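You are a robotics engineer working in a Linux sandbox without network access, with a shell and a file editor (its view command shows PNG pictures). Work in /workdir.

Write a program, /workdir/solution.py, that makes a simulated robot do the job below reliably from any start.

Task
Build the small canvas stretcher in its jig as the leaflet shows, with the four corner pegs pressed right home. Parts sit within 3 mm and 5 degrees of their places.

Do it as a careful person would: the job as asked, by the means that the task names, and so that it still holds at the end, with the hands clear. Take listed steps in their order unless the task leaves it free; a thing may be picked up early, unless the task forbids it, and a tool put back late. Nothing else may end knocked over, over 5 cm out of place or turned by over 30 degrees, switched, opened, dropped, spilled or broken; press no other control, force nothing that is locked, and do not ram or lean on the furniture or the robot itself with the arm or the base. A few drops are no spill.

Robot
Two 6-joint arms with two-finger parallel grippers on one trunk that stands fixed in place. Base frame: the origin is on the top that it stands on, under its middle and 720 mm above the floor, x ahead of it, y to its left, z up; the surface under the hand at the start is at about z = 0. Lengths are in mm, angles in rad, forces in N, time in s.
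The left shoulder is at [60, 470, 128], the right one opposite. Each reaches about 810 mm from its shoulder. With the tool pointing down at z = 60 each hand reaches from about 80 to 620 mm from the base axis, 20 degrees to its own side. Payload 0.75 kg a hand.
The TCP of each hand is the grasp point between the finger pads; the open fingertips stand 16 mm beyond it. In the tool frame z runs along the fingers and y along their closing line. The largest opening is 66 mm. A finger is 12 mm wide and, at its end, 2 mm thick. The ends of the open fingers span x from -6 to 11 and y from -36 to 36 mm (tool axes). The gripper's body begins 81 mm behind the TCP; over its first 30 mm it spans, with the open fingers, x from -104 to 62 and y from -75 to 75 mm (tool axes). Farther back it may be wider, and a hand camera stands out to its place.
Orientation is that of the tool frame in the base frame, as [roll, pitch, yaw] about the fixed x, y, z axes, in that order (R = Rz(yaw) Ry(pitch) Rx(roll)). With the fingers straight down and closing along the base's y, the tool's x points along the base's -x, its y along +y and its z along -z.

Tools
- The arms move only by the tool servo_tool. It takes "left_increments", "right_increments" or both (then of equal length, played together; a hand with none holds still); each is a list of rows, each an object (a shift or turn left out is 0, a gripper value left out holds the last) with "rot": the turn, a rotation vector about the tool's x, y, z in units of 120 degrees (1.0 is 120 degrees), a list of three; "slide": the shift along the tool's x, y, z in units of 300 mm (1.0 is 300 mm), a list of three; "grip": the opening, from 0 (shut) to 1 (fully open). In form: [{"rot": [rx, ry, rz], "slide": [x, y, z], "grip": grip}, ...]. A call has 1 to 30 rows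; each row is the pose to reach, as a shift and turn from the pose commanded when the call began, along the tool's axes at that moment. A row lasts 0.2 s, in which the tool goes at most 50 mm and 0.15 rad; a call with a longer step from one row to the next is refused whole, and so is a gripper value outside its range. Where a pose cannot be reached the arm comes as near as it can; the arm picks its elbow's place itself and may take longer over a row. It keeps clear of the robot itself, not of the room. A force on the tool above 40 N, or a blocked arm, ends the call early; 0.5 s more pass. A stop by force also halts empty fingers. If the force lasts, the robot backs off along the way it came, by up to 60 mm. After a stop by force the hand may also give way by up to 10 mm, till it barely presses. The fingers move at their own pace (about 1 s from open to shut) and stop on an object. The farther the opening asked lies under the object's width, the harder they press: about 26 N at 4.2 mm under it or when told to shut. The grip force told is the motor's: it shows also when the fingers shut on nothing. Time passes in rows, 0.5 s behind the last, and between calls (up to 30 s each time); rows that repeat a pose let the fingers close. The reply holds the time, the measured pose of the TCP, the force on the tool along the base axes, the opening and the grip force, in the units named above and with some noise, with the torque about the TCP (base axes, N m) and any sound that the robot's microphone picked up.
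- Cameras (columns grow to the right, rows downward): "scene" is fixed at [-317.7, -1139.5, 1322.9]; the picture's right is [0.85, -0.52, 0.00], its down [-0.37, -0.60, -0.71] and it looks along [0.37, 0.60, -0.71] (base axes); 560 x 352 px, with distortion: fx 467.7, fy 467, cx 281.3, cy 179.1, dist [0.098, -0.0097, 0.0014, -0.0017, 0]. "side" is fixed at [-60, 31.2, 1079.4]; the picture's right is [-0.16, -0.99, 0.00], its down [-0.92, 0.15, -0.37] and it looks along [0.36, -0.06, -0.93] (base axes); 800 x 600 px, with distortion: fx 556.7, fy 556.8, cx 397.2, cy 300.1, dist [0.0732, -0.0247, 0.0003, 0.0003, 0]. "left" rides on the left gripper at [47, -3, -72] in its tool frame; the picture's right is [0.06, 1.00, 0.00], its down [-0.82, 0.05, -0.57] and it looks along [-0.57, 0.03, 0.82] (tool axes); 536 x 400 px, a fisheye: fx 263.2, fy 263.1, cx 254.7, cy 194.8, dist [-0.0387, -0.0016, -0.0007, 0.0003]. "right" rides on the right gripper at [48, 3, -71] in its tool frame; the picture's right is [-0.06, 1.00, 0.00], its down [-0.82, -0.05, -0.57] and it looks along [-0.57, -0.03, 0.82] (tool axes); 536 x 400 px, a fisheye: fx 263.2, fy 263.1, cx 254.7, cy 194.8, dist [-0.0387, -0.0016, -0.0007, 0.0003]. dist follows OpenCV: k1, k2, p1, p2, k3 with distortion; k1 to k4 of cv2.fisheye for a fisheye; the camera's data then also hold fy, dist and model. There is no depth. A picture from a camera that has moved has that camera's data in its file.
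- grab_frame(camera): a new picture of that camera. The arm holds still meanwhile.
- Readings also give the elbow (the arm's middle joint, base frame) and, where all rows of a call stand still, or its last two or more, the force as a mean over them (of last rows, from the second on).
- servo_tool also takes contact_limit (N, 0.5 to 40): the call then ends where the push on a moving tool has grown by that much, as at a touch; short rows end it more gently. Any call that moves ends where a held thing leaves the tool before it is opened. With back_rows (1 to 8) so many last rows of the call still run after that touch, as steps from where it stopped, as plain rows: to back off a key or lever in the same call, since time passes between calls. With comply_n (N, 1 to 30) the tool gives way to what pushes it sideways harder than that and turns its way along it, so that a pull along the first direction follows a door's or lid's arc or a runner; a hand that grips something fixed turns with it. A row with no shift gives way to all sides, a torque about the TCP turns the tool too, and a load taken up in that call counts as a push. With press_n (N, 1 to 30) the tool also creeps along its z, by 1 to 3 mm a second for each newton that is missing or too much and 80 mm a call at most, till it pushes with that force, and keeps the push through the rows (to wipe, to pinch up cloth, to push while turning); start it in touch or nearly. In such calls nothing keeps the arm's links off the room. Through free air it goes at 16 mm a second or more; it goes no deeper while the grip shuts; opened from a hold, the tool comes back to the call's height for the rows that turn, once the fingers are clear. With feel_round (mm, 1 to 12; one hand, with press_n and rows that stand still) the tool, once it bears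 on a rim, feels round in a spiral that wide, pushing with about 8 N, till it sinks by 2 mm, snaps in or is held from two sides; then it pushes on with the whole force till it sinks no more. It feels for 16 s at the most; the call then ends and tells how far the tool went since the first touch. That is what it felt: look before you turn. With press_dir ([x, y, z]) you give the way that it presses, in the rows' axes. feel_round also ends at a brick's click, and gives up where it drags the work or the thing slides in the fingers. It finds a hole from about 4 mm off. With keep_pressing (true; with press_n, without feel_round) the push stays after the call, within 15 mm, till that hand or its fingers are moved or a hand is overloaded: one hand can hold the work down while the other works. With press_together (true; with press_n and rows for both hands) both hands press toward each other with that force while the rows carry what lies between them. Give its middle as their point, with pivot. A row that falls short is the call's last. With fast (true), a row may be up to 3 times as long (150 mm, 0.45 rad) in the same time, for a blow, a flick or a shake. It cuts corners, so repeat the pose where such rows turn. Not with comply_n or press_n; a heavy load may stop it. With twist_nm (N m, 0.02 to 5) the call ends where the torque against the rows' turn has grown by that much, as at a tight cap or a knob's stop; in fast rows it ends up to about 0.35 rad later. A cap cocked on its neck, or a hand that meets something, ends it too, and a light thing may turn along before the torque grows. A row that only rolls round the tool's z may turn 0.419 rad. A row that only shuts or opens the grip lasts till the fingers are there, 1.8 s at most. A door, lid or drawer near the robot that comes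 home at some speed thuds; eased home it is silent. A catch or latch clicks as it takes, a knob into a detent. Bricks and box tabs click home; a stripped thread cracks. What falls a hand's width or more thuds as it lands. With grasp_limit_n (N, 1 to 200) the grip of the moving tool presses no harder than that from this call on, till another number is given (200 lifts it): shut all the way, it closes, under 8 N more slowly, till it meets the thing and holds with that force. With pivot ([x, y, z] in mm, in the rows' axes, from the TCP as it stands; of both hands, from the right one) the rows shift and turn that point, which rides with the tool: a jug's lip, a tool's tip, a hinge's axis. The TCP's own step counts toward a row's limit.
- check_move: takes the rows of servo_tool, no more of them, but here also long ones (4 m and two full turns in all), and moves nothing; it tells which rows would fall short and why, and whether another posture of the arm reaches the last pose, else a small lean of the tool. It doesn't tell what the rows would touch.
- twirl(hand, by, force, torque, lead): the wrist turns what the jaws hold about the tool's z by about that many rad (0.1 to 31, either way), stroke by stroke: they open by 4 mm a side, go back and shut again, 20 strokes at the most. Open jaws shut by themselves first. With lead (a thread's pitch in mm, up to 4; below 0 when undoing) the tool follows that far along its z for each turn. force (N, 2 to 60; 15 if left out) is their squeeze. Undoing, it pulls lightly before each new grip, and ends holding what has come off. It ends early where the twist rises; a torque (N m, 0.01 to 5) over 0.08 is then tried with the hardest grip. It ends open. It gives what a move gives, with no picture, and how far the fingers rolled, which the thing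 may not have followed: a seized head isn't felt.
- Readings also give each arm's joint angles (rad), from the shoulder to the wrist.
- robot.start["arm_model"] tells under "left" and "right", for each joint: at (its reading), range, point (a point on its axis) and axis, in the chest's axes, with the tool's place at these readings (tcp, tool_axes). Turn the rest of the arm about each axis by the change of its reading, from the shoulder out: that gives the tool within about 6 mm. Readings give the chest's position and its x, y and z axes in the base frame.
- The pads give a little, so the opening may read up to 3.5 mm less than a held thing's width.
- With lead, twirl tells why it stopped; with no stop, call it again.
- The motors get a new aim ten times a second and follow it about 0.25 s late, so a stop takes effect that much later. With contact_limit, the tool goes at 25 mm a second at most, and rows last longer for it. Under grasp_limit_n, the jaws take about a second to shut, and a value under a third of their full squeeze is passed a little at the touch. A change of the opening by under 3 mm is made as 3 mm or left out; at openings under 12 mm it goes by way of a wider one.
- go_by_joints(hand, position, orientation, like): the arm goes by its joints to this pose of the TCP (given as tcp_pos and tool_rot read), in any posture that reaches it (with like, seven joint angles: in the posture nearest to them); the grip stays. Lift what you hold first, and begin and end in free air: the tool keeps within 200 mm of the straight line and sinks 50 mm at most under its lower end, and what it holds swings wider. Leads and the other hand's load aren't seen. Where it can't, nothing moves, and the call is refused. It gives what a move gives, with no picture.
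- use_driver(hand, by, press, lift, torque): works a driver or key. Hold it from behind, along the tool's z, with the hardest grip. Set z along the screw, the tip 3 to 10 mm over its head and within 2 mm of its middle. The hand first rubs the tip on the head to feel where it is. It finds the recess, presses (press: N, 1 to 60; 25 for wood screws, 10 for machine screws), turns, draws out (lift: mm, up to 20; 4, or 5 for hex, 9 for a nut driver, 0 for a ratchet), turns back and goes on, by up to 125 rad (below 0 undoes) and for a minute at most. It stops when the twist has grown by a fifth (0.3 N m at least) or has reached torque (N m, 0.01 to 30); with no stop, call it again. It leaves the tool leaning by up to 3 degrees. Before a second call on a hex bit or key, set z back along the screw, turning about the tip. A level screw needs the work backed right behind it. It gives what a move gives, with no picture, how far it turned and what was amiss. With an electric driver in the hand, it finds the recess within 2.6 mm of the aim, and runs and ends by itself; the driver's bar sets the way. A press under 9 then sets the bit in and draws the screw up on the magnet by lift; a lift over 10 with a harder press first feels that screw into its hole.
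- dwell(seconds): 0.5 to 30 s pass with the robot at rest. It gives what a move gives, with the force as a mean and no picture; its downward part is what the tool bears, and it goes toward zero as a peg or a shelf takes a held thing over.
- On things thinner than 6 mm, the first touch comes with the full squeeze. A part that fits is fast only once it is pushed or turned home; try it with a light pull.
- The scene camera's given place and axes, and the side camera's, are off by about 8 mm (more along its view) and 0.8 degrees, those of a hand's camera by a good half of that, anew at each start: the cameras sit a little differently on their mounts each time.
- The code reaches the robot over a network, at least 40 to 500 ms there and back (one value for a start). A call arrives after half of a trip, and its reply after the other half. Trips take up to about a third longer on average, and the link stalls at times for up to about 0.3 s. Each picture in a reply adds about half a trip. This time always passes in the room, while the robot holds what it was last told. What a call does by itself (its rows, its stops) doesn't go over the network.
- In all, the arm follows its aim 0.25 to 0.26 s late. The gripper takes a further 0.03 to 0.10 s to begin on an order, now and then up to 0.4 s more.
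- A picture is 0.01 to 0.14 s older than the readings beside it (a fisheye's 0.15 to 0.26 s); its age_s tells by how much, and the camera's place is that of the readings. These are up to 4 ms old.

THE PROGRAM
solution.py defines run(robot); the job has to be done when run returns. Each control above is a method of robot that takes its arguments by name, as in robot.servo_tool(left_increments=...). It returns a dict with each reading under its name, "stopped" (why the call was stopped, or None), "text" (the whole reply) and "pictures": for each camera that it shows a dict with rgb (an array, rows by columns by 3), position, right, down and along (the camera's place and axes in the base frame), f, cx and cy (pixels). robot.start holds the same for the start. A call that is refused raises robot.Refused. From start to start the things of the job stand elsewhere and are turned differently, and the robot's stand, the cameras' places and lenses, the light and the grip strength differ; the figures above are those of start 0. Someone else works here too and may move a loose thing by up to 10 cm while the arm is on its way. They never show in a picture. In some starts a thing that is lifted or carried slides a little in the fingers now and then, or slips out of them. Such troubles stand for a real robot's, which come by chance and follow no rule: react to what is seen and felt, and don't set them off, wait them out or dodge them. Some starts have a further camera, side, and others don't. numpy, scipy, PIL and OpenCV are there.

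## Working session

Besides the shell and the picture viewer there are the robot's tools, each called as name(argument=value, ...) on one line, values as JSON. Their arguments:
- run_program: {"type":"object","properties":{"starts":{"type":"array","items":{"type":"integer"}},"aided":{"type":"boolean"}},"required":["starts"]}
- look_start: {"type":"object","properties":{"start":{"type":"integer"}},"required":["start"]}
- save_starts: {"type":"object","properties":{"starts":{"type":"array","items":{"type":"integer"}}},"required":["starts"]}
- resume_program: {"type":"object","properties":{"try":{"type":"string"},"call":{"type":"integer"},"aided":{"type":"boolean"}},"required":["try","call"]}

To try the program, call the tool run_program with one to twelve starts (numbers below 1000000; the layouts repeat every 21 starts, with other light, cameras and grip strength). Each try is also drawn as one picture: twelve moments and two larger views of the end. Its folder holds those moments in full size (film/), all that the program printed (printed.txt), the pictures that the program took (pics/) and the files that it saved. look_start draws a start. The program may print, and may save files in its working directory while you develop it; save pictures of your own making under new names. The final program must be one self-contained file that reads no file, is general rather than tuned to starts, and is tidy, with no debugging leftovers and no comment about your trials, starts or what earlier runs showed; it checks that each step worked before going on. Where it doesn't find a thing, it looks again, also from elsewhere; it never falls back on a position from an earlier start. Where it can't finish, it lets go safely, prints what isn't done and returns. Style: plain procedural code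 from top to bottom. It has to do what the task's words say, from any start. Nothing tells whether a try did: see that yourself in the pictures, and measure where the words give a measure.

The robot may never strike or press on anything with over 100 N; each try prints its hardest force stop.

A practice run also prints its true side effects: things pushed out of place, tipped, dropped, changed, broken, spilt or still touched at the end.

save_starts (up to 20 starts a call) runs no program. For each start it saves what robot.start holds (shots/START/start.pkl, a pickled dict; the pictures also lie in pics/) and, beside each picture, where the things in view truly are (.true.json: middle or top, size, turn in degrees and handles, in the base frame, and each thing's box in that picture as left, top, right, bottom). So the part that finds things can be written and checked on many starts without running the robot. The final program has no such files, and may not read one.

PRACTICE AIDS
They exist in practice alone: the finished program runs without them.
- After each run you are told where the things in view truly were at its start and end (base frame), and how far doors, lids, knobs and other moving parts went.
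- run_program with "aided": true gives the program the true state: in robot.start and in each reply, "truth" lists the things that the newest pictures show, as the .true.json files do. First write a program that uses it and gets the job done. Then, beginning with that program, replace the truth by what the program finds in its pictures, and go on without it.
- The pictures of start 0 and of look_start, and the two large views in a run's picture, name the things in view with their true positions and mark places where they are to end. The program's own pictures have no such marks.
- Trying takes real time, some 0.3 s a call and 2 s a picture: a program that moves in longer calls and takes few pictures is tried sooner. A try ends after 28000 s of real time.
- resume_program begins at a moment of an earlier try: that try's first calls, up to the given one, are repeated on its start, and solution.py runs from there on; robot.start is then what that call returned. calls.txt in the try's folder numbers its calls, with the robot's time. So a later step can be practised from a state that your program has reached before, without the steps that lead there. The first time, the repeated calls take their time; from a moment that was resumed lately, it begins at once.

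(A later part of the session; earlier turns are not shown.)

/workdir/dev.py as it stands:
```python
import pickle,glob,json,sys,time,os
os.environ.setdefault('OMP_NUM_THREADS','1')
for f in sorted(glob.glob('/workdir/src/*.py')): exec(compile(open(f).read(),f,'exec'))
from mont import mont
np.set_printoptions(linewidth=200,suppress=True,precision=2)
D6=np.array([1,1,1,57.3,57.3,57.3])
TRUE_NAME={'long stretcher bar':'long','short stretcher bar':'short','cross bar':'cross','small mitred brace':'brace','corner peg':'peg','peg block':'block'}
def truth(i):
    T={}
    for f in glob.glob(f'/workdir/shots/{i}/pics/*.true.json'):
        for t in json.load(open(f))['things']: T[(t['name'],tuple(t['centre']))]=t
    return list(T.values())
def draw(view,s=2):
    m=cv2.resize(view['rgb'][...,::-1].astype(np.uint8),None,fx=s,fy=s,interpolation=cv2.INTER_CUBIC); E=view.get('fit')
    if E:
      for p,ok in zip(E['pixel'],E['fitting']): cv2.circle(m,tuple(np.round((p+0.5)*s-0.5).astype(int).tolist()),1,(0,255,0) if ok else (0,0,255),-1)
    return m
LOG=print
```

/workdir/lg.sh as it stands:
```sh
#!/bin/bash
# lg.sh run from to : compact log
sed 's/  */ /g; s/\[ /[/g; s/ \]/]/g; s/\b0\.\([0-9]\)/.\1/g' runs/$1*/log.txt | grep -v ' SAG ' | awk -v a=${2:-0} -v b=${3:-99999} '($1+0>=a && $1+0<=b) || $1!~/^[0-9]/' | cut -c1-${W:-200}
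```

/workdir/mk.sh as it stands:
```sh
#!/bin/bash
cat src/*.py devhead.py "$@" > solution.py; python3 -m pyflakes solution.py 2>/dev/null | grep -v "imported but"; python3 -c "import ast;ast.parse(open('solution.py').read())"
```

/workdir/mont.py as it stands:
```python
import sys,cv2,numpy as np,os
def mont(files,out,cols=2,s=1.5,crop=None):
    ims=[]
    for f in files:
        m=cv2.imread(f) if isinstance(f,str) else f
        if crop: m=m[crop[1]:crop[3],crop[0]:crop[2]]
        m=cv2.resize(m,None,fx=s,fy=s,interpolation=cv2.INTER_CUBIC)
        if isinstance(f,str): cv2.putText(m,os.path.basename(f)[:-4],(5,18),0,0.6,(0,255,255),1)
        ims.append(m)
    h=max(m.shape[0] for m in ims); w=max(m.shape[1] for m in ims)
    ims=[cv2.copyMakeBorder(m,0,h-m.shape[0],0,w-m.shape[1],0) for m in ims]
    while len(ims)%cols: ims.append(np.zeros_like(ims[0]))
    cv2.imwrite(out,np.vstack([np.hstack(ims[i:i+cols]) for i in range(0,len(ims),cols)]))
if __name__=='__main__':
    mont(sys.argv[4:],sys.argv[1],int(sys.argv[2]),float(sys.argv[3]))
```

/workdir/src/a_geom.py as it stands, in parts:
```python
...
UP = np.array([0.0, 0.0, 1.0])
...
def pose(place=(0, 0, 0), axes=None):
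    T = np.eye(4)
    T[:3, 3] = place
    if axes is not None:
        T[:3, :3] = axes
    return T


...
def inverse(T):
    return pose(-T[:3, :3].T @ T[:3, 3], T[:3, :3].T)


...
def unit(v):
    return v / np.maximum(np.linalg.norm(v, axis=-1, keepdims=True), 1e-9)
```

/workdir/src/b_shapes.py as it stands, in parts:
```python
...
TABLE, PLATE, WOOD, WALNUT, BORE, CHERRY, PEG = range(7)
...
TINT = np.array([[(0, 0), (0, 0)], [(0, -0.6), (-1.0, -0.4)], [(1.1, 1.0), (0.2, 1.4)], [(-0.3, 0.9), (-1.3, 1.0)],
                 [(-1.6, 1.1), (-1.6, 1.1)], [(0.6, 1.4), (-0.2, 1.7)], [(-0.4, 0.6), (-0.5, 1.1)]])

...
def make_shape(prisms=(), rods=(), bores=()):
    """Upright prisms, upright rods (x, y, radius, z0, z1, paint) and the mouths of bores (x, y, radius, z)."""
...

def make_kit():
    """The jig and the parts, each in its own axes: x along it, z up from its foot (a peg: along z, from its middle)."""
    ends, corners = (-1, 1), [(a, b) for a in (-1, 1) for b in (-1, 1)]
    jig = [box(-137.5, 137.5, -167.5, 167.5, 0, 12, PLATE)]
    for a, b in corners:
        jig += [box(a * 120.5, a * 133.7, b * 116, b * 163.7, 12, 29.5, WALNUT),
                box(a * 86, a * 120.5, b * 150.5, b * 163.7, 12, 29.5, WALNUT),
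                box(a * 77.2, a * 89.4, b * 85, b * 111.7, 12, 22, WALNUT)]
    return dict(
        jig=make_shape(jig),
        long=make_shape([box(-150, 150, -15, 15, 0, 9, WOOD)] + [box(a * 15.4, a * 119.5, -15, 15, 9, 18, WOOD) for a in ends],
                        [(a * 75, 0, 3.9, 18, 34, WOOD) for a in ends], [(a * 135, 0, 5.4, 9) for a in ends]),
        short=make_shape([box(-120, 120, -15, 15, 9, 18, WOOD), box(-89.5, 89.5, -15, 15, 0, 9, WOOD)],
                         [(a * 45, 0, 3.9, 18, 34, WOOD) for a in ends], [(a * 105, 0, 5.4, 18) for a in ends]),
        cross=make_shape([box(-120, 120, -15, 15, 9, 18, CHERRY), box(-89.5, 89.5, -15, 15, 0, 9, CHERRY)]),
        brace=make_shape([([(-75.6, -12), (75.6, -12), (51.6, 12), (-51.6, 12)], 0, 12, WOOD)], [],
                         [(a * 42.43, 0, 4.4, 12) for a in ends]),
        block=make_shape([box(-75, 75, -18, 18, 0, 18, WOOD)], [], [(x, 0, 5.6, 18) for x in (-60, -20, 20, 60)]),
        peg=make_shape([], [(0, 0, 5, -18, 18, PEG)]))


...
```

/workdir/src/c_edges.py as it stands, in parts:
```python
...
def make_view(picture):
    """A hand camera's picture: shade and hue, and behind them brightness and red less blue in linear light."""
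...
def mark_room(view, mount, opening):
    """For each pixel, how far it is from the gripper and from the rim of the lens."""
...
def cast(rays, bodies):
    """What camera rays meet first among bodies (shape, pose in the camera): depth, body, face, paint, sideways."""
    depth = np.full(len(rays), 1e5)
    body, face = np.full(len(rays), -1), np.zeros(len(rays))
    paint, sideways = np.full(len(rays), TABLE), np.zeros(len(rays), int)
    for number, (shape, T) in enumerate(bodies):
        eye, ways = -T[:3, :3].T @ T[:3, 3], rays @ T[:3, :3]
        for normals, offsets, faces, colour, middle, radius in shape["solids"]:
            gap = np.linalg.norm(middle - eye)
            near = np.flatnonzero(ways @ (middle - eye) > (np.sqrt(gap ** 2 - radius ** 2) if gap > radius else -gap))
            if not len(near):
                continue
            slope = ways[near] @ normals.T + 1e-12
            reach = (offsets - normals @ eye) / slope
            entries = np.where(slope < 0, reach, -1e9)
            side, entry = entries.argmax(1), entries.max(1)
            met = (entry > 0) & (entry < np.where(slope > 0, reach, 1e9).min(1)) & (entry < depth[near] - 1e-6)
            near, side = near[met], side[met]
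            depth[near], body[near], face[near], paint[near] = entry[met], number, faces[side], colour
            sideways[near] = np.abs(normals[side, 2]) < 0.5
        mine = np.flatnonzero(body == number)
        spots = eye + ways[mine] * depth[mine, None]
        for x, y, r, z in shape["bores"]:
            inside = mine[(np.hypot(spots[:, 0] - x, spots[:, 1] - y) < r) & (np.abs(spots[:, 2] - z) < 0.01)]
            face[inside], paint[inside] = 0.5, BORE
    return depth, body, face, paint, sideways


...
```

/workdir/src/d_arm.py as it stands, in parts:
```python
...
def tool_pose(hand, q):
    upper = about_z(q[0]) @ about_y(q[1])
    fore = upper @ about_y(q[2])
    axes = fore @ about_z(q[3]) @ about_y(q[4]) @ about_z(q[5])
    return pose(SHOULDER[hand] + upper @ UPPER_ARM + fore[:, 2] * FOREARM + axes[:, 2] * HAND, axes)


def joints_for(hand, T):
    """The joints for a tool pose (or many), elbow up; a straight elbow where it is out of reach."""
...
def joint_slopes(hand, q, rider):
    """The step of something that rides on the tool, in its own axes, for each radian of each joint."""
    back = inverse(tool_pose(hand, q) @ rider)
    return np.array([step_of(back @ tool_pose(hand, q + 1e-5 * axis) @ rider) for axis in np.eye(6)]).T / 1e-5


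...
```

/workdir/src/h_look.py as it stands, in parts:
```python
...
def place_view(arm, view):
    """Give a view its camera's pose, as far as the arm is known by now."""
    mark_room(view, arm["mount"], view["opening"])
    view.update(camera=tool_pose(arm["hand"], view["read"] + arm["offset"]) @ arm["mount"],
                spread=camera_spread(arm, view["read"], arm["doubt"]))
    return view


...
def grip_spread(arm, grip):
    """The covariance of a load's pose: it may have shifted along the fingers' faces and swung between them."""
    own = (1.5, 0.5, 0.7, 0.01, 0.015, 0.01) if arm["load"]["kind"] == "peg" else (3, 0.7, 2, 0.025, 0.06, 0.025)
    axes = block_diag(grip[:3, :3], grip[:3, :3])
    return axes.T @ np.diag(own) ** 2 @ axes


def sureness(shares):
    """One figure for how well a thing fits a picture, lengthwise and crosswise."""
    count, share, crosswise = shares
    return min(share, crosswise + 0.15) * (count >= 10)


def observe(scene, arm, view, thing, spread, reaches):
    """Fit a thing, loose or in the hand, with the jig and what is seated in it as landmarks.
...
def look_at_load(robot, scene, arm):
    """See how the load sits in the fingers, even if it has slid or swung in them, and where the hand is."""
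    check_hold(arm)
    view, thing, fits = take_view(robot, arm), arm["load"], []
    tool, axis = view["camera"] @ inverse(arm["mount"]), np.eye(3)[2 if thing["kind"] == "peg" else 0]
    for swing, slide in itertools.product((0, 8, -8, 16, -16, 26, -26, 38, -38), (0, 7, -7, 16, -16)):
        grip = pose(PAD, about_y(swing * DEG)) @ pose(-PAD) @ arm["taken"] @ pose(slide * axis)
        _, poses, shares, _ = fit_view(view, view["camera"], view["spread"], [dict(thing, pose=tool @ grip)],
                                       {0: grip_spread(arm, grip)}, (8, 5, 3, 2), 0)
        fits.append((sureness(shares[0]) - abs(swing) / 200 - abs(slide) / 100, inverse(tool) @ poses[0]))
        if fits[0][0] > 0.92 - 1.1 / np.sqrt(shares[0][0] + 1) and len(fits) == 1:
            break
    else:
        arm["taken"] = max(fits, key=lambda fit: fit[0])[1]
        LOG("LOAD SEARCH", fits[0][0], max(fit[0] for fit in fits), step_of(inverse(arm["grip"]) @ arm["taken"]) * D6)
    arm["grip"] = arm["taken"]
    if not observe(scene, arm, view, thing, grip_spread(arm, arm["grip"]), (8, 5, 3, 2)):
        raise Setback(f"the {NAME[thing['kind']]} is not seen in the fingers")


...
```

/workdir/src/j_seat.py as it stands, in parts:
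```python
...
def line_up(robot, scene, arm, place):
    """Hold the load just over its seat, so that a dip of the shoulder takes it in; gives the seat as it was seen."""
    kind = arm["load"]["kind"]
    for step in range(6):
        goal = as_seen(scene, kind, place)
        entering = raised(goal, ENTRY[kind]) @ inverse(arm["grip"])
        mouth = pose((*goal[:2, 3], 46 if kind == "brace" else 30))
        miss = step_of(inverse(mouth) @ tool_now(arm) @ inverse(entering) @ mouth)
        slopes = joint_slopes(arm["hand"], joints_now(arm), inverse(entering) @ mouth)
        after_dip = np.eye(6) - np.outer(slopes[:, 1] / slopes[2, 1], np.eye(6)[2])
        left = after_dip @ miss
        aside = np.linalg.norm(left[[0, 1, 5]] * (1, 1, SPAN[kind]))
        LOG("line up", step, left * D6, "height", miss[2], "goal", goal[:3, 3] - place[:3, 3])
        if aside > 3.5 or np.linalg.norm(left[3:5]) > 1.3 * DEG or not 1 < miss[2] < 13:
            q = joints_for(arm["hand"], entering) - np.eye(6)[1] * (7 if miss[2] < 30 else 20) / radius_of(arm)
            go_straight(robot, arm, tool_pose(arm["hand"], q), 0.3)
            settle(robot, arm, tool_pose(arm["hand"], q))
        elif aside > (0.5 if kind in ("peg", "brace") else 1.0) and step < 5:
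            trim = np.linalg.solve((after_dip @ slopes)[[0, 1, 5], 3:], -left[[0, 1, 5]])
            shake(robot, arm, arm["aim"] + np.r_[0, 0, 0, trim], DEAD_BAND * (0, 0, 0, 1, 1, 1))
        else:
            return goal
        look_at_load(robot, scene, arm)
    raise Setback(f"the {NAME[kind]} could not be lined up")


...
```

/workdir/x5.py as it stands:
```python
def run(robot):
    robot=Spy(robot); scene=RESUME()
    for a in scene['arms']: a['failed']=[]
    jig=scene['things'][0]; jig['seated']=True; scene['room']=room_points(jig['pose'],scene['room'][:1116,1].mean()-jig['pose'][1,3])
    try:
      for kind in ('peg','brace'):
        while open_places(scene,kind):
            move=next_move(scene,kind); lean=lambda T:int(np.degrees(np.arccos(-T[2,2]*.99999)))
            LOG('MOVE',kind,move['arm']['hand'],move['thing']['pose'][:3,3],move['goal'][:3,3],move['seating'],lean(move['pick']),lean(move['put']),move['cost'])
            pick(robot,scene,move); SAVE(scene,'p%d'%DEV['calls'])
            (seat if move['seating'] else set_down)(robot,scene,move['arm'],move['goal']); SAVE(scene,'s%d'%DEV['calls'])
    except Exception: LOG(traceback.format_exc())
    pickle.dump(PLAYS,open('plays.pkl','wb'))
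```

View /workdir/w/m.png

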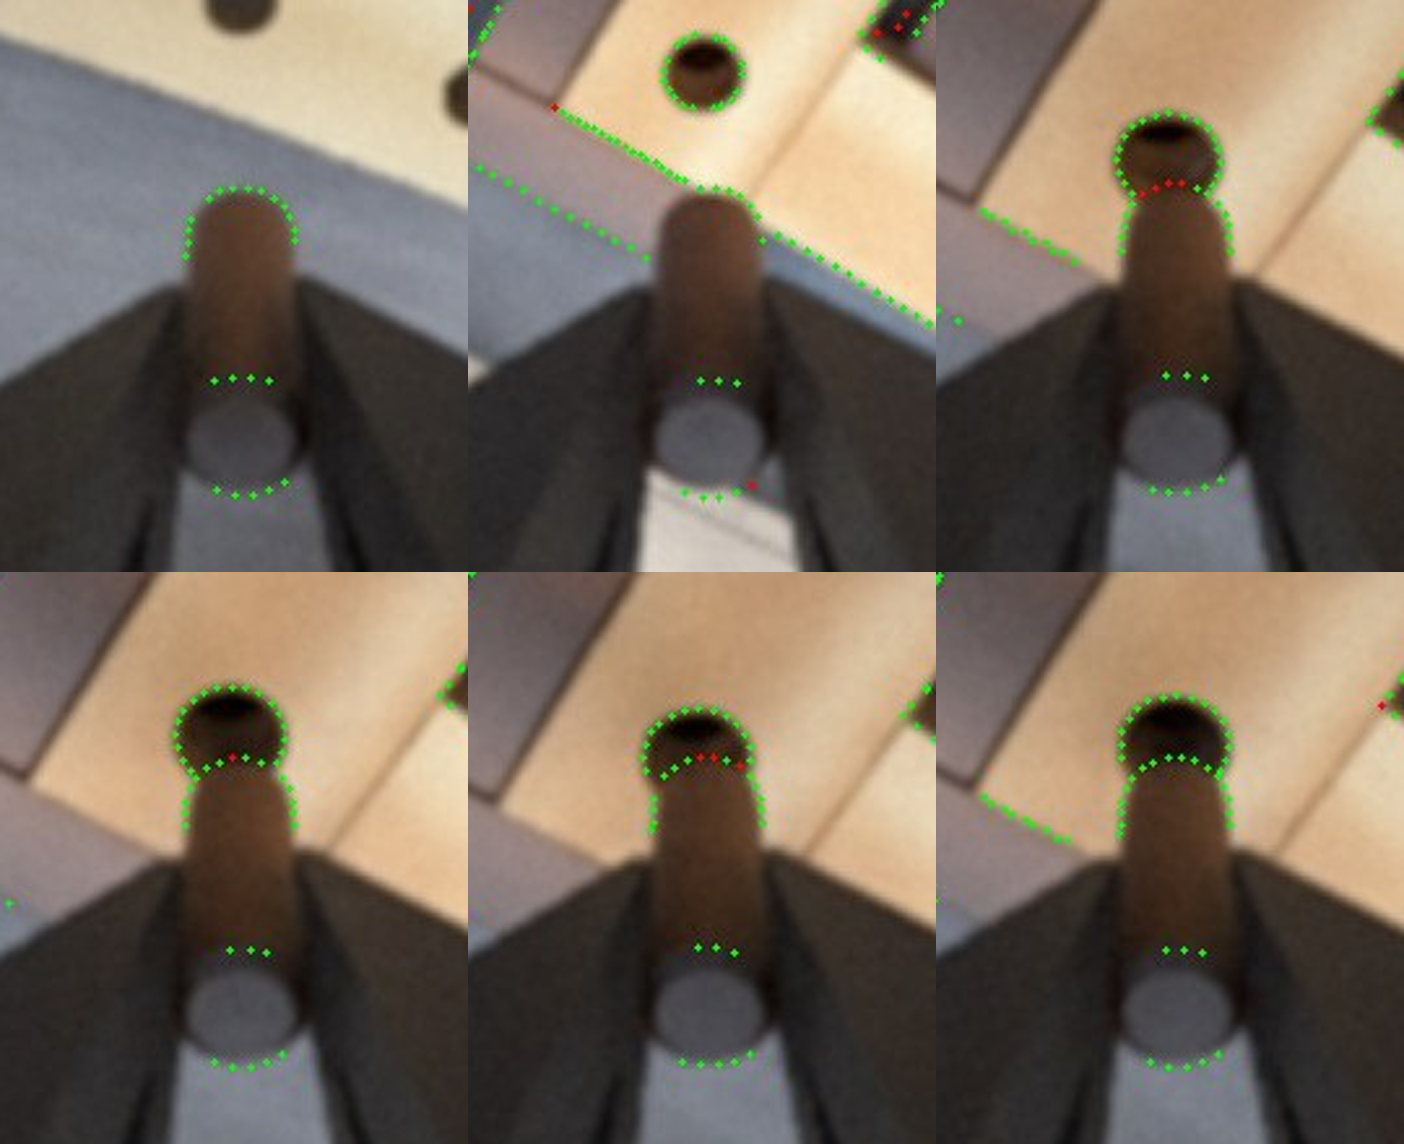

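```bash
cd /workdir && cp -r src w/src_ctx2 && python3 - <<'E'
import re
p='src/b_shapes.py'; s=open(p).read()
s=s.replace("[(-1.6, 1.1), (-1.6, 1.1)], [(0.6","[(-0.6, 1.1), (-0.6, 1.1)], [(0.6")
s=s.replace('''def make_kit():''','''def make_peg(bevel=1.3):
    """A peg: a rod with both ends bevelled."""
    shape = make_shape([], [(0, 0, 5, bevel - 18, 18 - bevel, PEG)])
    normals, offsets, faces, paint, middle, radius = shape["solids"][0]
    slants = np.concatenate([unit(normals[:-2] + end) for end in (UP, -UP)])
    shape["solids"] = [(np.r_[normals, slants], np.r_[offsets[:-2], 18, 18, np.full(len(slants), (23.02 - bevel) / np.sqrt(2))],
                        np.r_[faces, np.full(len(slants), faces[0])], paint, middle, radius + 1)]
    shape["points"] = np.r_[shape["points"], shape["points"] * (1 - bevel / 5, 1 - bevel / 5, 18 / (18 - bevel))]
    shape["tangents"] = np.tile(shape["tangents"], (2, 1))
    return shape


def make_kit():''')
s=s.replace("peg=make_shape([], [(0, 0, 5, -18, 18, PEG)]))","peg=make_peg())")
open(p,'w').write(s)
p='src/h_look.py'; s=open(p).read()
s=s.replace("fits.append((sureness(shares[0]) - abs(swing) / 200 - abs(slide) / 100, inverse(tool) @ poses[0]))","fits.append((sureness(shares[0]) - 0.1 * bool(fits) - abs(swing) / 200 - abs(slide) / 100, inverse(tool) @ poses[0]))")
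open(p,'w').write(s)
p='src/j_seat.py'; s=open(p).read()
s=s.replace('''(0.5 if kind in ("peg", "brace") else 1.0) and step < 5''','''(0.6 if kind in ("peg", "brace") else 1.0) + 0.05 * step and step < 5''')
s=s.replace('''-left[[0, 1, 5]])''','''-0.8 * left[[0, 1, 5]])''')
open(p,'w').write(s)
E
cat > t8.py <<'E'
from dev import *
from PIL import Image
calls,scene=pickle.load(open('runs/015_start4/p270.pkl','rb')); arm=scene['arms'][1]
ims=[]
for n in (313,316,319,322):
    J=json.load(open(f'runs/015_start4/pics/{n}_right.json')); J['rgb']=np.array(Image.open(f'runs/015_start4/pics/{n}_right.png').convert('RGB'))
    view=make_view(J); mark_room(view,arm['mount'],8.7)
    cam=pose(J['position'],np.array([J['right'],J['down'],J['along']]).T); tool=cam@inverse(arm['drawn_mount']); read=joints_for('right',tool)
    view.update(read=read,opening=8.7); place_view(arm,view)
    arm['grip']=arm['taken']
    observe(scene,arm,view,arm['load'],grip_spread(arm,arm['grip']),(8,5,3,2)) if False else None
    LOG=lambda *a,view=None: print(*a)
    import dev; dev.LOG=LOG
    observe(scene,arm,view,arm['load'],grip_spread(arm,arm['grip']),(8,5,3,2))
    ims.append(draw(view,6)[600:1260,1290:1750])
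cv2.imwrite('w/m.png',np.hstack(ims))
E
python3 t8.py
```

```text
observe peg pe:15/1.00/1.00 ji:122/0.98/0.98 sh:143/0.97/0.96 cr:28/1.00/1.00 cam [-0.4  -0.73  0.83  0.18 -0.02 -0.23] thing [-0.18 -0.5  -1.2   0.06  0.14  0.18]
observe peg pe:8/0.88/1.00 ji:119/0.87/0.89 sh:23/1.00/1.00 lo:78/0.68/0.87 sh:76/0.97/0.96 cr:155/0.99/0.67 cam [-0.13 -0.34 -0.19  0.11  0.01 -0.12] thing [-0.04 -0.19 -0.08  0.02  0.07  0.11]
observe peg pe:11/1.00/1.00 ji:126/0.75/0.77 lo:55/1.00/1.00 sh:119/0.79/1.00 cr:94/1.00/1.00 cam [-0.01 -0.52 -0.17  0.09  0.01 -0.1 ] thing [ 0.03 -0.09 -0.2  -0.    0.06  0.09]
observe peg pe:11/1.00/1.00 ji:107/0.84/0.90 lo:48/1.00/1.00 sh:108/0.76/0.86 cr:82/1.00/1.00 cam [ 0.   -0.78  0.11  0.14  0.11 -0.15] thing [ 0.14  0.13 -0.63  0.06  0.04  0.19]
```

View /workdir/w/m.png

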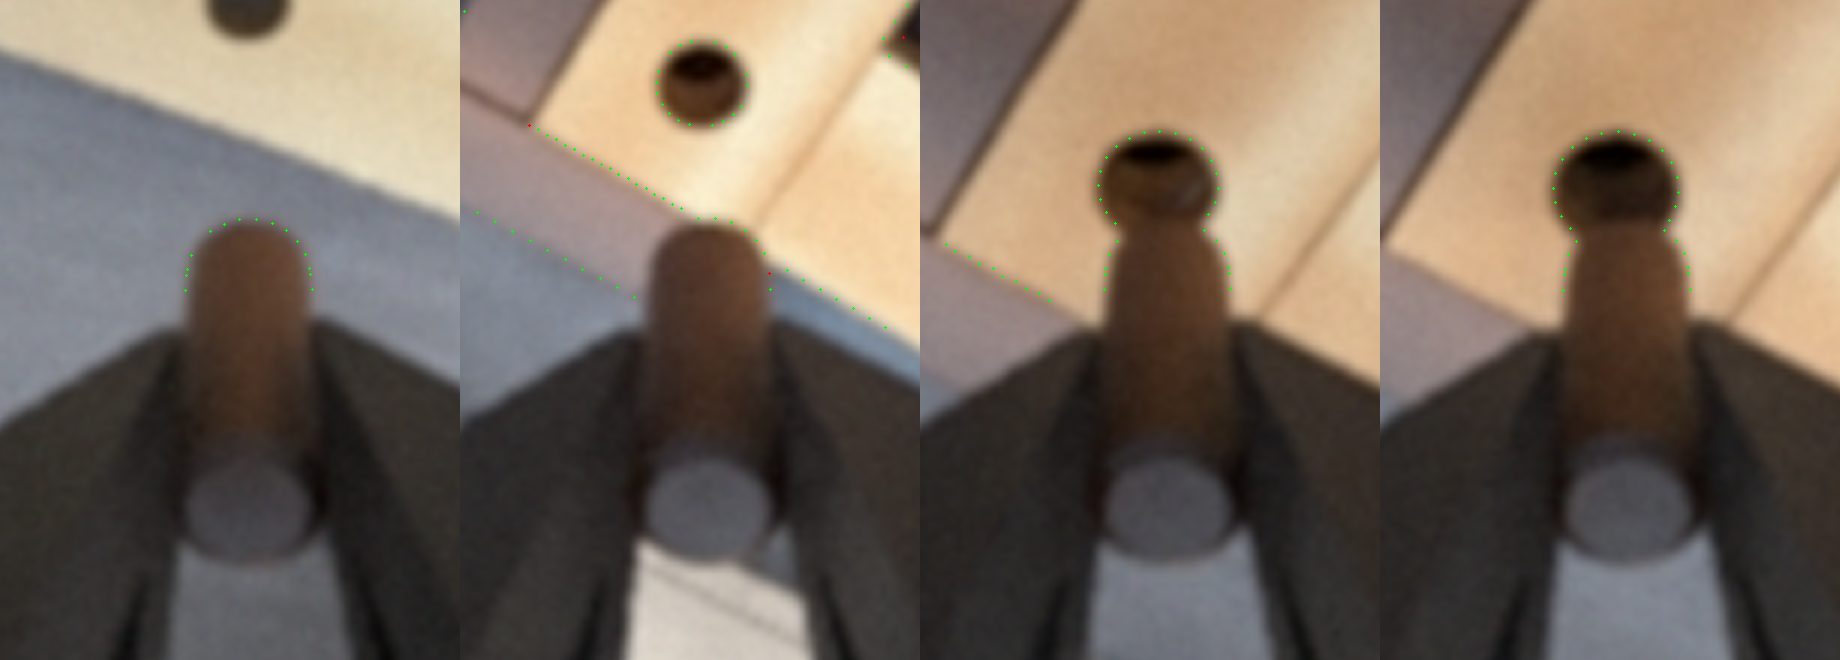

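```bash
cd /workdir && sed -i 's/sideways\[near\] = np.abs(normals\[side, 2\]) < 0.5/sideways[near] = np.abs(normals[side, 2]) < 0.8/' src/c_edges.py && sed -i 's/def make_peg(bevel=1.3)/def make_peg(bevel=1.15)/' src/b_shapes.py && sed -i 's/\* (count >= 10)/* (count >= 8)/' src/h_look.py && python3 t8.py
```

```text
observe peg pe:21/1.00/1.00 ji:122/0.98/0.98 sh:143/0.97/0.96 cr:28/1.00/1.00 cam [-0.4  -0.73  0.83  0.18 -0.02 -0.23] thing [-0.12 -0.67 -1.09  0.46  0.27  0.18]
observe peg pe:14/0.93/1.00 ji:120/0.85/0.85 sh:24/1.00/1.00 lo:77/0.66/0.86 sh:76/0.97/0.96 cr:155/0.99/0.67 cam [-0.12 -0.34 -0.22  0.11  0.01 -0.12] thing [ 0.14 -0.45  0.09  0.48  0.22  0.1 ]
observe peg pe:15/1.00/1.00 ji:126/0.75/0.77 lo:55/1.00/1.00 sh:119/0.79/1.00 cr:94/1.00/1.00 cam [-0.01 -0.52 -0.17  0.09  0.01 -0.1 ] thing [ 0.17 -0.4  -0.06  0.36  0.18  0.09]
observe peg pe:15/1.00/1.00 ji:107/0.84/0.90 lo:48/1.00/1.00 sh:108/0.76/0.86 cr:82/1.00/1.00 cam [ 0.   -0.78  0.11  0.14  0.11 -0.15] thing [ 0.29 -0.25 -0.49  0.41  0.17  0.19]
```

View /workdir/w/m.png

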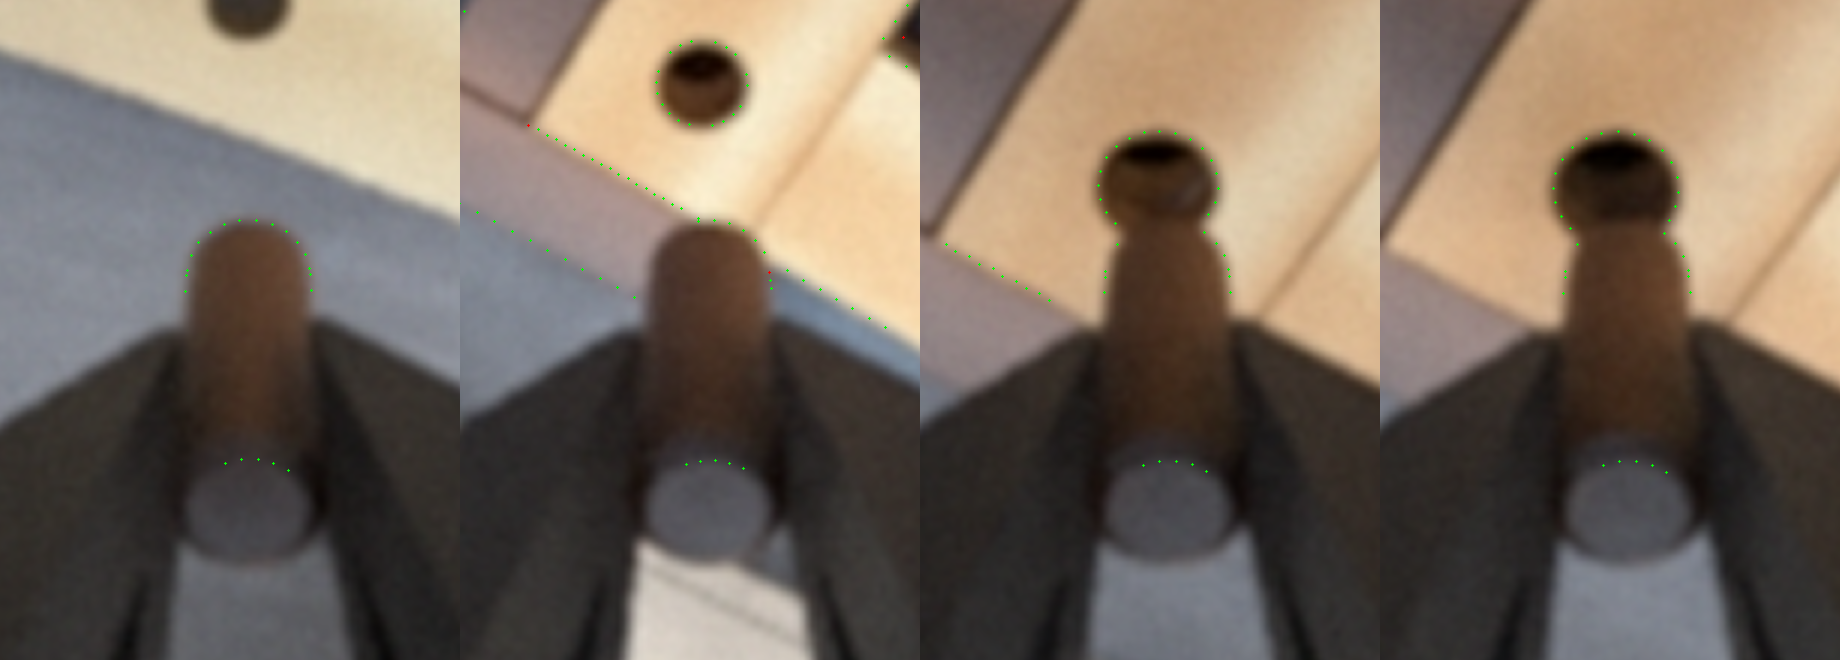

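```bash
cd /workdir && ./mk.sh w/ck.py x5.py
```

```text
(no output)
```

resume_program(try="009_start4", call=258)

```text
start 4: the program ran to its end; ended at 571 s after 29 calls; force stops 0; side effects: st short1 is still touched; st peg1 is still touched; picture: runs/016_start4/film.png
truly, at the start (base frame, mm): long stretcher bar middle [371.0, 215.0, 17.0], turned 1.0 degrees; short stretcher bar middle [383.0, 348.0, 17.0], turned 5.0 degrees; long stretcher bar middle [352.0, 281.0, 17.0], turned -2.0 degrees; short stretcher bar middle [328.0, -212.0, 17.0], turned 0.0 degrees; cross bar middle [367.0, 443.0, 9.0], turned 169.0 degrees; small mitred brace middle [123.0, -247.0, 6.0], turned -132.0 degrees; small mitred brace middle [211.0, -351.0, 6.0], turned 91.0 degrees; small mitred brace middle [287.0, -337.0, 6.0], turned -68.0 degrees; small mitred brace middle [368.0, -334.0, 6.0], turned 90.0 degrees; corner peg middle [397.0, -180.0, 5.0], turned -116.0 degrees; corner peg middle [427.0, -314.0, 24.0], turned -6.0 degrees; corner peg middle [423.0, -354.0, 24.0], turned -6.0 degrees; corner peg middle [354.0, -456.0, 5.0], turned -139.0 degrees; green paint pot middle [323.0, 541.0, 28.0], turned -90.0 degrees; oil bottle middle [403.0, 613.0, 37.0], turned -90.0 degrees; peg block middle [425.0, -334.0, 9.0], turned -96.0 degrees
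truly, at the end (base frame, mm): long stretcher bar middle [433.0, 0.0, 29.0], turned -90.0 degrees; short stretcher bar middle [328.0, 135.0, 29.0], turned 0.0 degrees; long stretcher bar middle [223.0, 0.0, 29.0], turned -90.0 degrees; short stretcher bar middle [328.0, -135.0, 29.0], turned 0.0 degrees; cross bar middle [328.0, 0.0, 21.0], turned -180.0 degrees; small mitred brace middle [123.0, -247.0, 6.0], turned -132.0 degrees; small mitred brace middle [211.0, -351.0, 6.0], turned 91.0 degrees; small mitred brace middle [287.0, -337.0, 6.0], turned -68.0 degrees; small mitred brace middle [368.0, -334.0, 6.0], turned 90.0 degrees; corner peg middle [397.0, -180.0, 5.0], turned -116.0 degrees; corner peg middle [434.0, -134.0, 34.0], turned 4.0 degrees; corner peg middle [423.0, -354.0, 24.0], turned -6.0 degrees; corner peg middle [354.0, -456.0, 5.0], turned -139.0 degrees; leaflet middle [600.0, -32.0, 133.0], turned -90.0 degrees; peg block middle [425.0, -334.0, 9.0], turned -96.0 degrees; green paint pot middle [323.0, 541.0, 28.0], turned -90.0 degrees
```

```bash
cd /workdir && W=330 ./lg.sh 016 273
```

```text
275 534 observe peg pe:17/1.00/1.00 ji:118/.82/.86 lo:63/1.00/1.00 sh:107/.77/.86 cr:97/1.00/1.00 cam [.08 -.84 .24 .14 .09 -.08] thing [-.01 .63 -.73 .41 .16 .11] #4
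275 534 line up 1 [-1.82 .39 0. .06 .18 -.12] height 15.77 goal [-.01 .15 -.05]
278 539 observe peg pe:13/1.00/1.00 ji:119/.78/.82 lo:40/.97/1.00 sh:106/.77/.84 cr:75/1.00/1.00 pe:60/.75/.79 cam [.04 -.55 .26 .09 .09 -.08] thing [.03 .37 -.57 .17 .04 .12] #5
278 539 line up 2 [.6 -.24 0. .21 -.5 -.02] height 5.82 goal [-0. .12 -.1]
279 542 poke [.1 -.21 15.46 .04 -.16 -.08] [-2.2 -2.5 .9]
280 546 wiggle [.51 .02 8.72 .15 .07 -.06] [-.3 -.8 2.1]
281 551 wiggle [2.11 1.2 5.39 .47 -.34 -.25] [-1.5 -1.2 4.4]
282 556 wiggle [2.97 2.18 4.34 .59 -.6 -.01] [.4 .5 6.2]
283 560 wiggle [1.96 1.45 2.82 .59 -.52 .12] [-3.5 -2.4 2.7]
284 563 press 10 [2.13 1.52 2.81 .52 -.43 .11] [-5.5 -4.2 9.7] elbow: [231.1, -326.0, 337.4]
right joints allow a turn about the tool's z of: [2.967, -3.142]
chest position: [.1, -.0, 128.2]
chest axes: [[1.0, .0, .0001], [.0, 1.0, .0], [-.0001, .0, 1.0]]
285 566 press 20 [3. 2.01 -3.16 .13 -.08 .11] [-4.4 -4.2 14.3] [234.1, -324.0, 333.0]
right joints allow a turn about the tool's z of: [2.967, -3.142]
chest position: [.1, -.0, 128.2]
chest axes: [[1.0, .0, .0002], [.0, 1.0, -.0001], [-.0002, .0001, 1.0]]
286 570 press 30 [3. 1.91 -3.11 -.11 .24 .03] [-9.5 -7.8 28.4] [234.0, -323.0, 332.2]
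right joints allow a turn about the tool's z of: [2.967, -3.142]
chest position: [.1, -.0, 128.2]
chest axes: [[1.0, .0, .0004], [.0, 1.0, -.0001], [-.0004, .0001, 1.0]]
287 570 LOAD SEARCH .14 .70 [-1.52 3.33 15.47 -7.36 -3.42 -0.]
287 570 observe peg pe:5/1.00/1.00 ji:113/.90/.92 sh:102/.95/.88 cr:28/1.00/1.00 pe:53/.72/.88 cam [.86 -.78 .74 .12 .13 -.35] thing [.75 .93 -1.1 .08 .1 .37] #6
287 570 Traceback (most recent call last):
 File "solution.py", line 1566, in run
 (seat if move['seating'] else set_down)(robot,scene,move['arm'],move['goal']); SAVE(scene,'s%d'%DEV['calls'])
 ~~~~~~~~~~~~~~~~~~~~~~~~~~~~~~~~~~~~~~~^^^^^^^^^^^^^^^^^^^^^^^^^^^^^^^^^^^^^^
 File "solution.py", line 1514, in seat
 look_at_load(robot, scene, arm)
 ~~~~~~~~~~~~^^^^^^^^^^^^^^^^^^^
 File "solution.py", line 1336, in look_at_load
 raise Setback(f"the {NAME[thing['kind']]} is not seen in the fingers")
<run_path>.Setback: the corner peg is not seen in the fingers
```

```bash
cd /workdir && python3 -c "
import cv2,numpy as np
m=cv2.imread('runs/016_start4/v006.jpg'); print(m.shape); cv2.imwrite('w/m.png',cv2.resize(m[100:500,300:750],None,fx=2,fy=2,interpolation=cv2.INTER_CUBIC))"; ls runs/016_start4/film; tail -12 runs/016_start4/calls.txt | cut -c1-200; cat runs/016_start4/printed.txt | tail
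```

```text
(800, 1072, 3)
00_501s.png
01_501s.png
02_529s.png
03_529s.png
04_529s.png
05_529s.png
06_560s.png
07_560s.png
08_560s.png
09_560s.png
10_571s.png
11_571s.png
276 536.2 s servo_tool
277 539.3 s servo_tool
278 539.3 s grab_frame
279 541.9 s servo_tool
280 546.5 s servo_tool
281 551.1 s servo_tool
282 555.7 s servo_tool
283 560.3 s servo_tool
284 562.7 s servo_tool
285 566.0 s servo_tool
286 570.4 s servo_tool
287 570.5 s grab_frame
```

View /workdir/w/m.png

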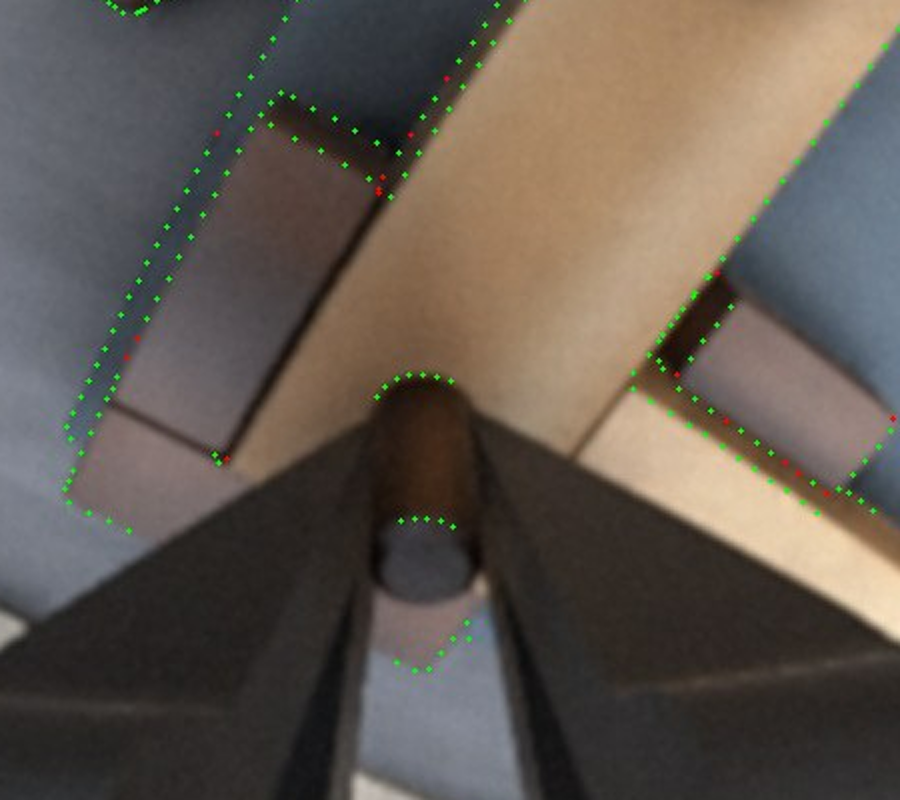

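View /workdir/runs/016_start4/film.png

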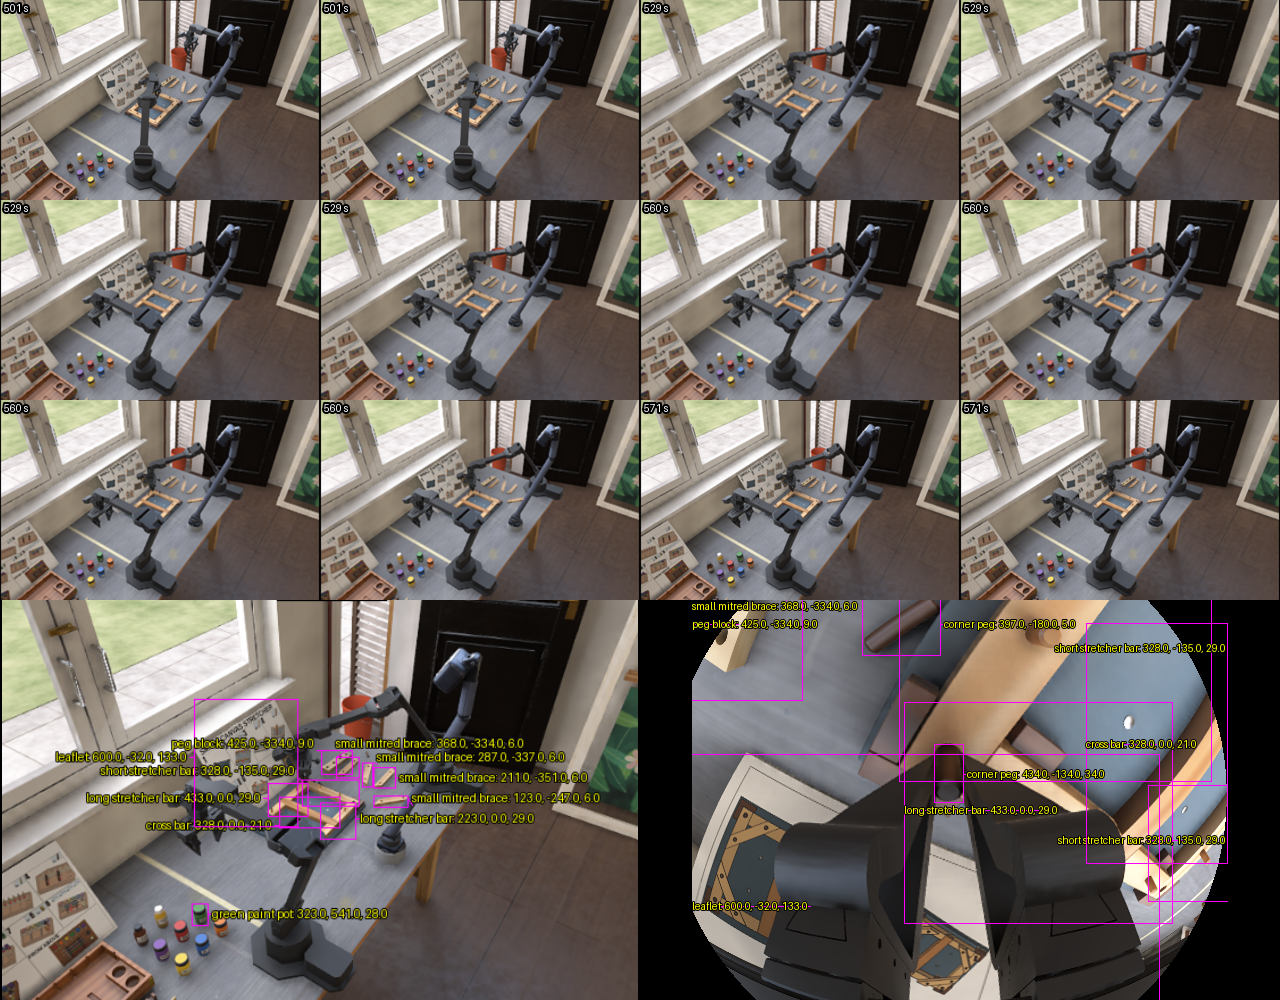

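```bash
cd /workdir && cat > t9.py <<'E'
from dev import *
P=pickle.load(open('runs/016_start4/plays.pkl','rb'))
X=[];Y=[]
for c,h,aim,read,F,M,load in P:
    T=tool_pose(h,read); J=joint_slopes(h,read,np.eye(4)); R=T[:3,:3]
    tau=J[:3].T@(R.T@F)/1000+J[3:].T@(R.T@np.array(M))
    print(c,h[0],(read-aim)*1000,F,tau); X.append((read-aim)); Y.append(tau)
X=np.array(X);Y=np.array(Y)
for j in range(6):
    a=np.polyfit(X[-12:,j],Y[-12:,j],1); print(j,a,np.std(Y[-12:,j]-np.polyval(a,X[-12:,j])))
E
python3 t9.py | cut -c1-170
```

```text
260 r [ 0.04 13.36 14.25 -2.15 -3.74  2.55] [-0.2  0.1 -0.9] [0.06 0.39 0.32 0.02 0.05 0.01]
261 r [ 0.43 17.64 10.55 -2.19 -2.24 -0.  ] [ 0.1  0.  -0.5] [-0.01  0.19  0.1   0.01 -0.03 -0.01]
263 r [ 3.36 19.78  8.97 -1.74  1.77  0.63] [-0.2  0.8 -0.8] [ 0.4   0.27  0.12  0.08 -0.07 -0.07]
264 r [-0.15 17.15  6.23 -2.    5.19 -0.65] [ 1.2  0.2 -0.8] [-0.09  0.31 -0.13 -0.01 -0.19 -0.02]
265 r [-1.06 20.24  7.28 -1.97 -2.28 -0.99] [ 1.9  0.7 -1. ] [-0.02  0.19 -0.5   0.06 -0.45 -0.02]
266 r [-1.29 19.97  7.32 -1.99 -2.04 -1.2 ] [3.  0.4 0. ] [-0.34 -0.24 -1.02 -0.08 -0.58  0.03]
267 r [-0.48 14.52  9.18  1.8  -1.65 -1.12] [ 1.4  0.7 -0.5] [ 0.04  0.08 -0.42 -0.01 -0.35  0.01]
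268 r [-0.98 11.96  9.19 -1.52  0.08 -0.84] [2.3 0.4 0.5] [-0.17 -0.11 -0.7  -0.11 -0.39 -0.03]
271 r [ 2.18 20.87  8.46 -3.17  3.09  8.14] [-3.6 -2.6 -1.2] [0.14 0.55 1.27 0.15 0.81 0.06]
273 r [ 2.53 18.14  9.06 -1.21 -0.36 -0.48] [-0.1 -0.4 -0.9] [-0.12  0.41  0.3  -0.05  0.01 -0.  ]
274 r [ 2.38 22.37 10.06 -0.09  5.29  1.35] [-3.6 -2.5 -1.5] [0.22 0.91 1.55 0.1  0.83 0.03]
276 r [ 2.78 18.23 12.09  1.71  1.95  3.14] [-2.6 -2.1 -0.1] [0.02 0.15 0.85 0.06 0.59 0.04]
277 r [ 2.14 20.15 16.2  -3.29 -2.56  2.37] [ 0.  -0.3 -1.3] [-0.11  0.66  0.42 -0.    0.03 -0.  ]
279 r [ 1.98  5.86 13.25 -1.42  0.21  2.84] [-2.2 -2.5  0.9] [-0.24 -0.2   0.7  -0.05  0.71  0.02]
280 r [ 0.26 11.34 12.98  0.18 -0.52  0.55] [-0.3 -0.8  2.1] [-0.18 -0.88 -0.25 -0.04  0.29 -0.02]
281 r [ 0.15  7.6   7.72 -0.41 -0.61  3.93] [-1.5 -1.2  4.4] [ 0.07 -2.02 -0.64  0.07  0.47 -0.03]
282 r [ 1.13  5.98  2.69 -2.    1.27  1.05] [0.4 0.5 6.2] [ 0.07 -3.2  -1.95  0.07 -0.11 -0.01]
283 r [ 0.94  2.7  10.09 -0.89 -1.87 -1.63] [-3.5 -2.4  2.7] [ 0.21 -1.14  0.35  0.08  0.76  0.03]
284 r [ 0.77 -8.34  6.16 -0.74  1.82 -1.71] [-5.5 -4.2  9.7] [ 0.21 -4.32 -0.71  0.08  1.5   0.01]
285 r [  0.84 -12.66  -4.04  -1.9    3.79  -1.33] [-4.4 -4.2 14.3] [-0.19 -6.72 -2.23 -0.04  1.35  0.04]
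286 r [  0.43 -44.02 -13.65  -1.27  15.03  -0.51] [-9.5 -7.8 28.4] [  0.18 -13.31  -4.33   0.09   2.78  -0.  ]
0 [-30.74   0.05] 0.16355152676600773
1 [214.8   -3.32] 0.8921930930474035
2 [179.35  -1.73] 0.6149531183776157
3 [14.55  0.04] 0.05676606844667679
4 [145.75   0.48] 0.4121468214225754
5 [-3.25  0.01] 0.02088127853937298
```

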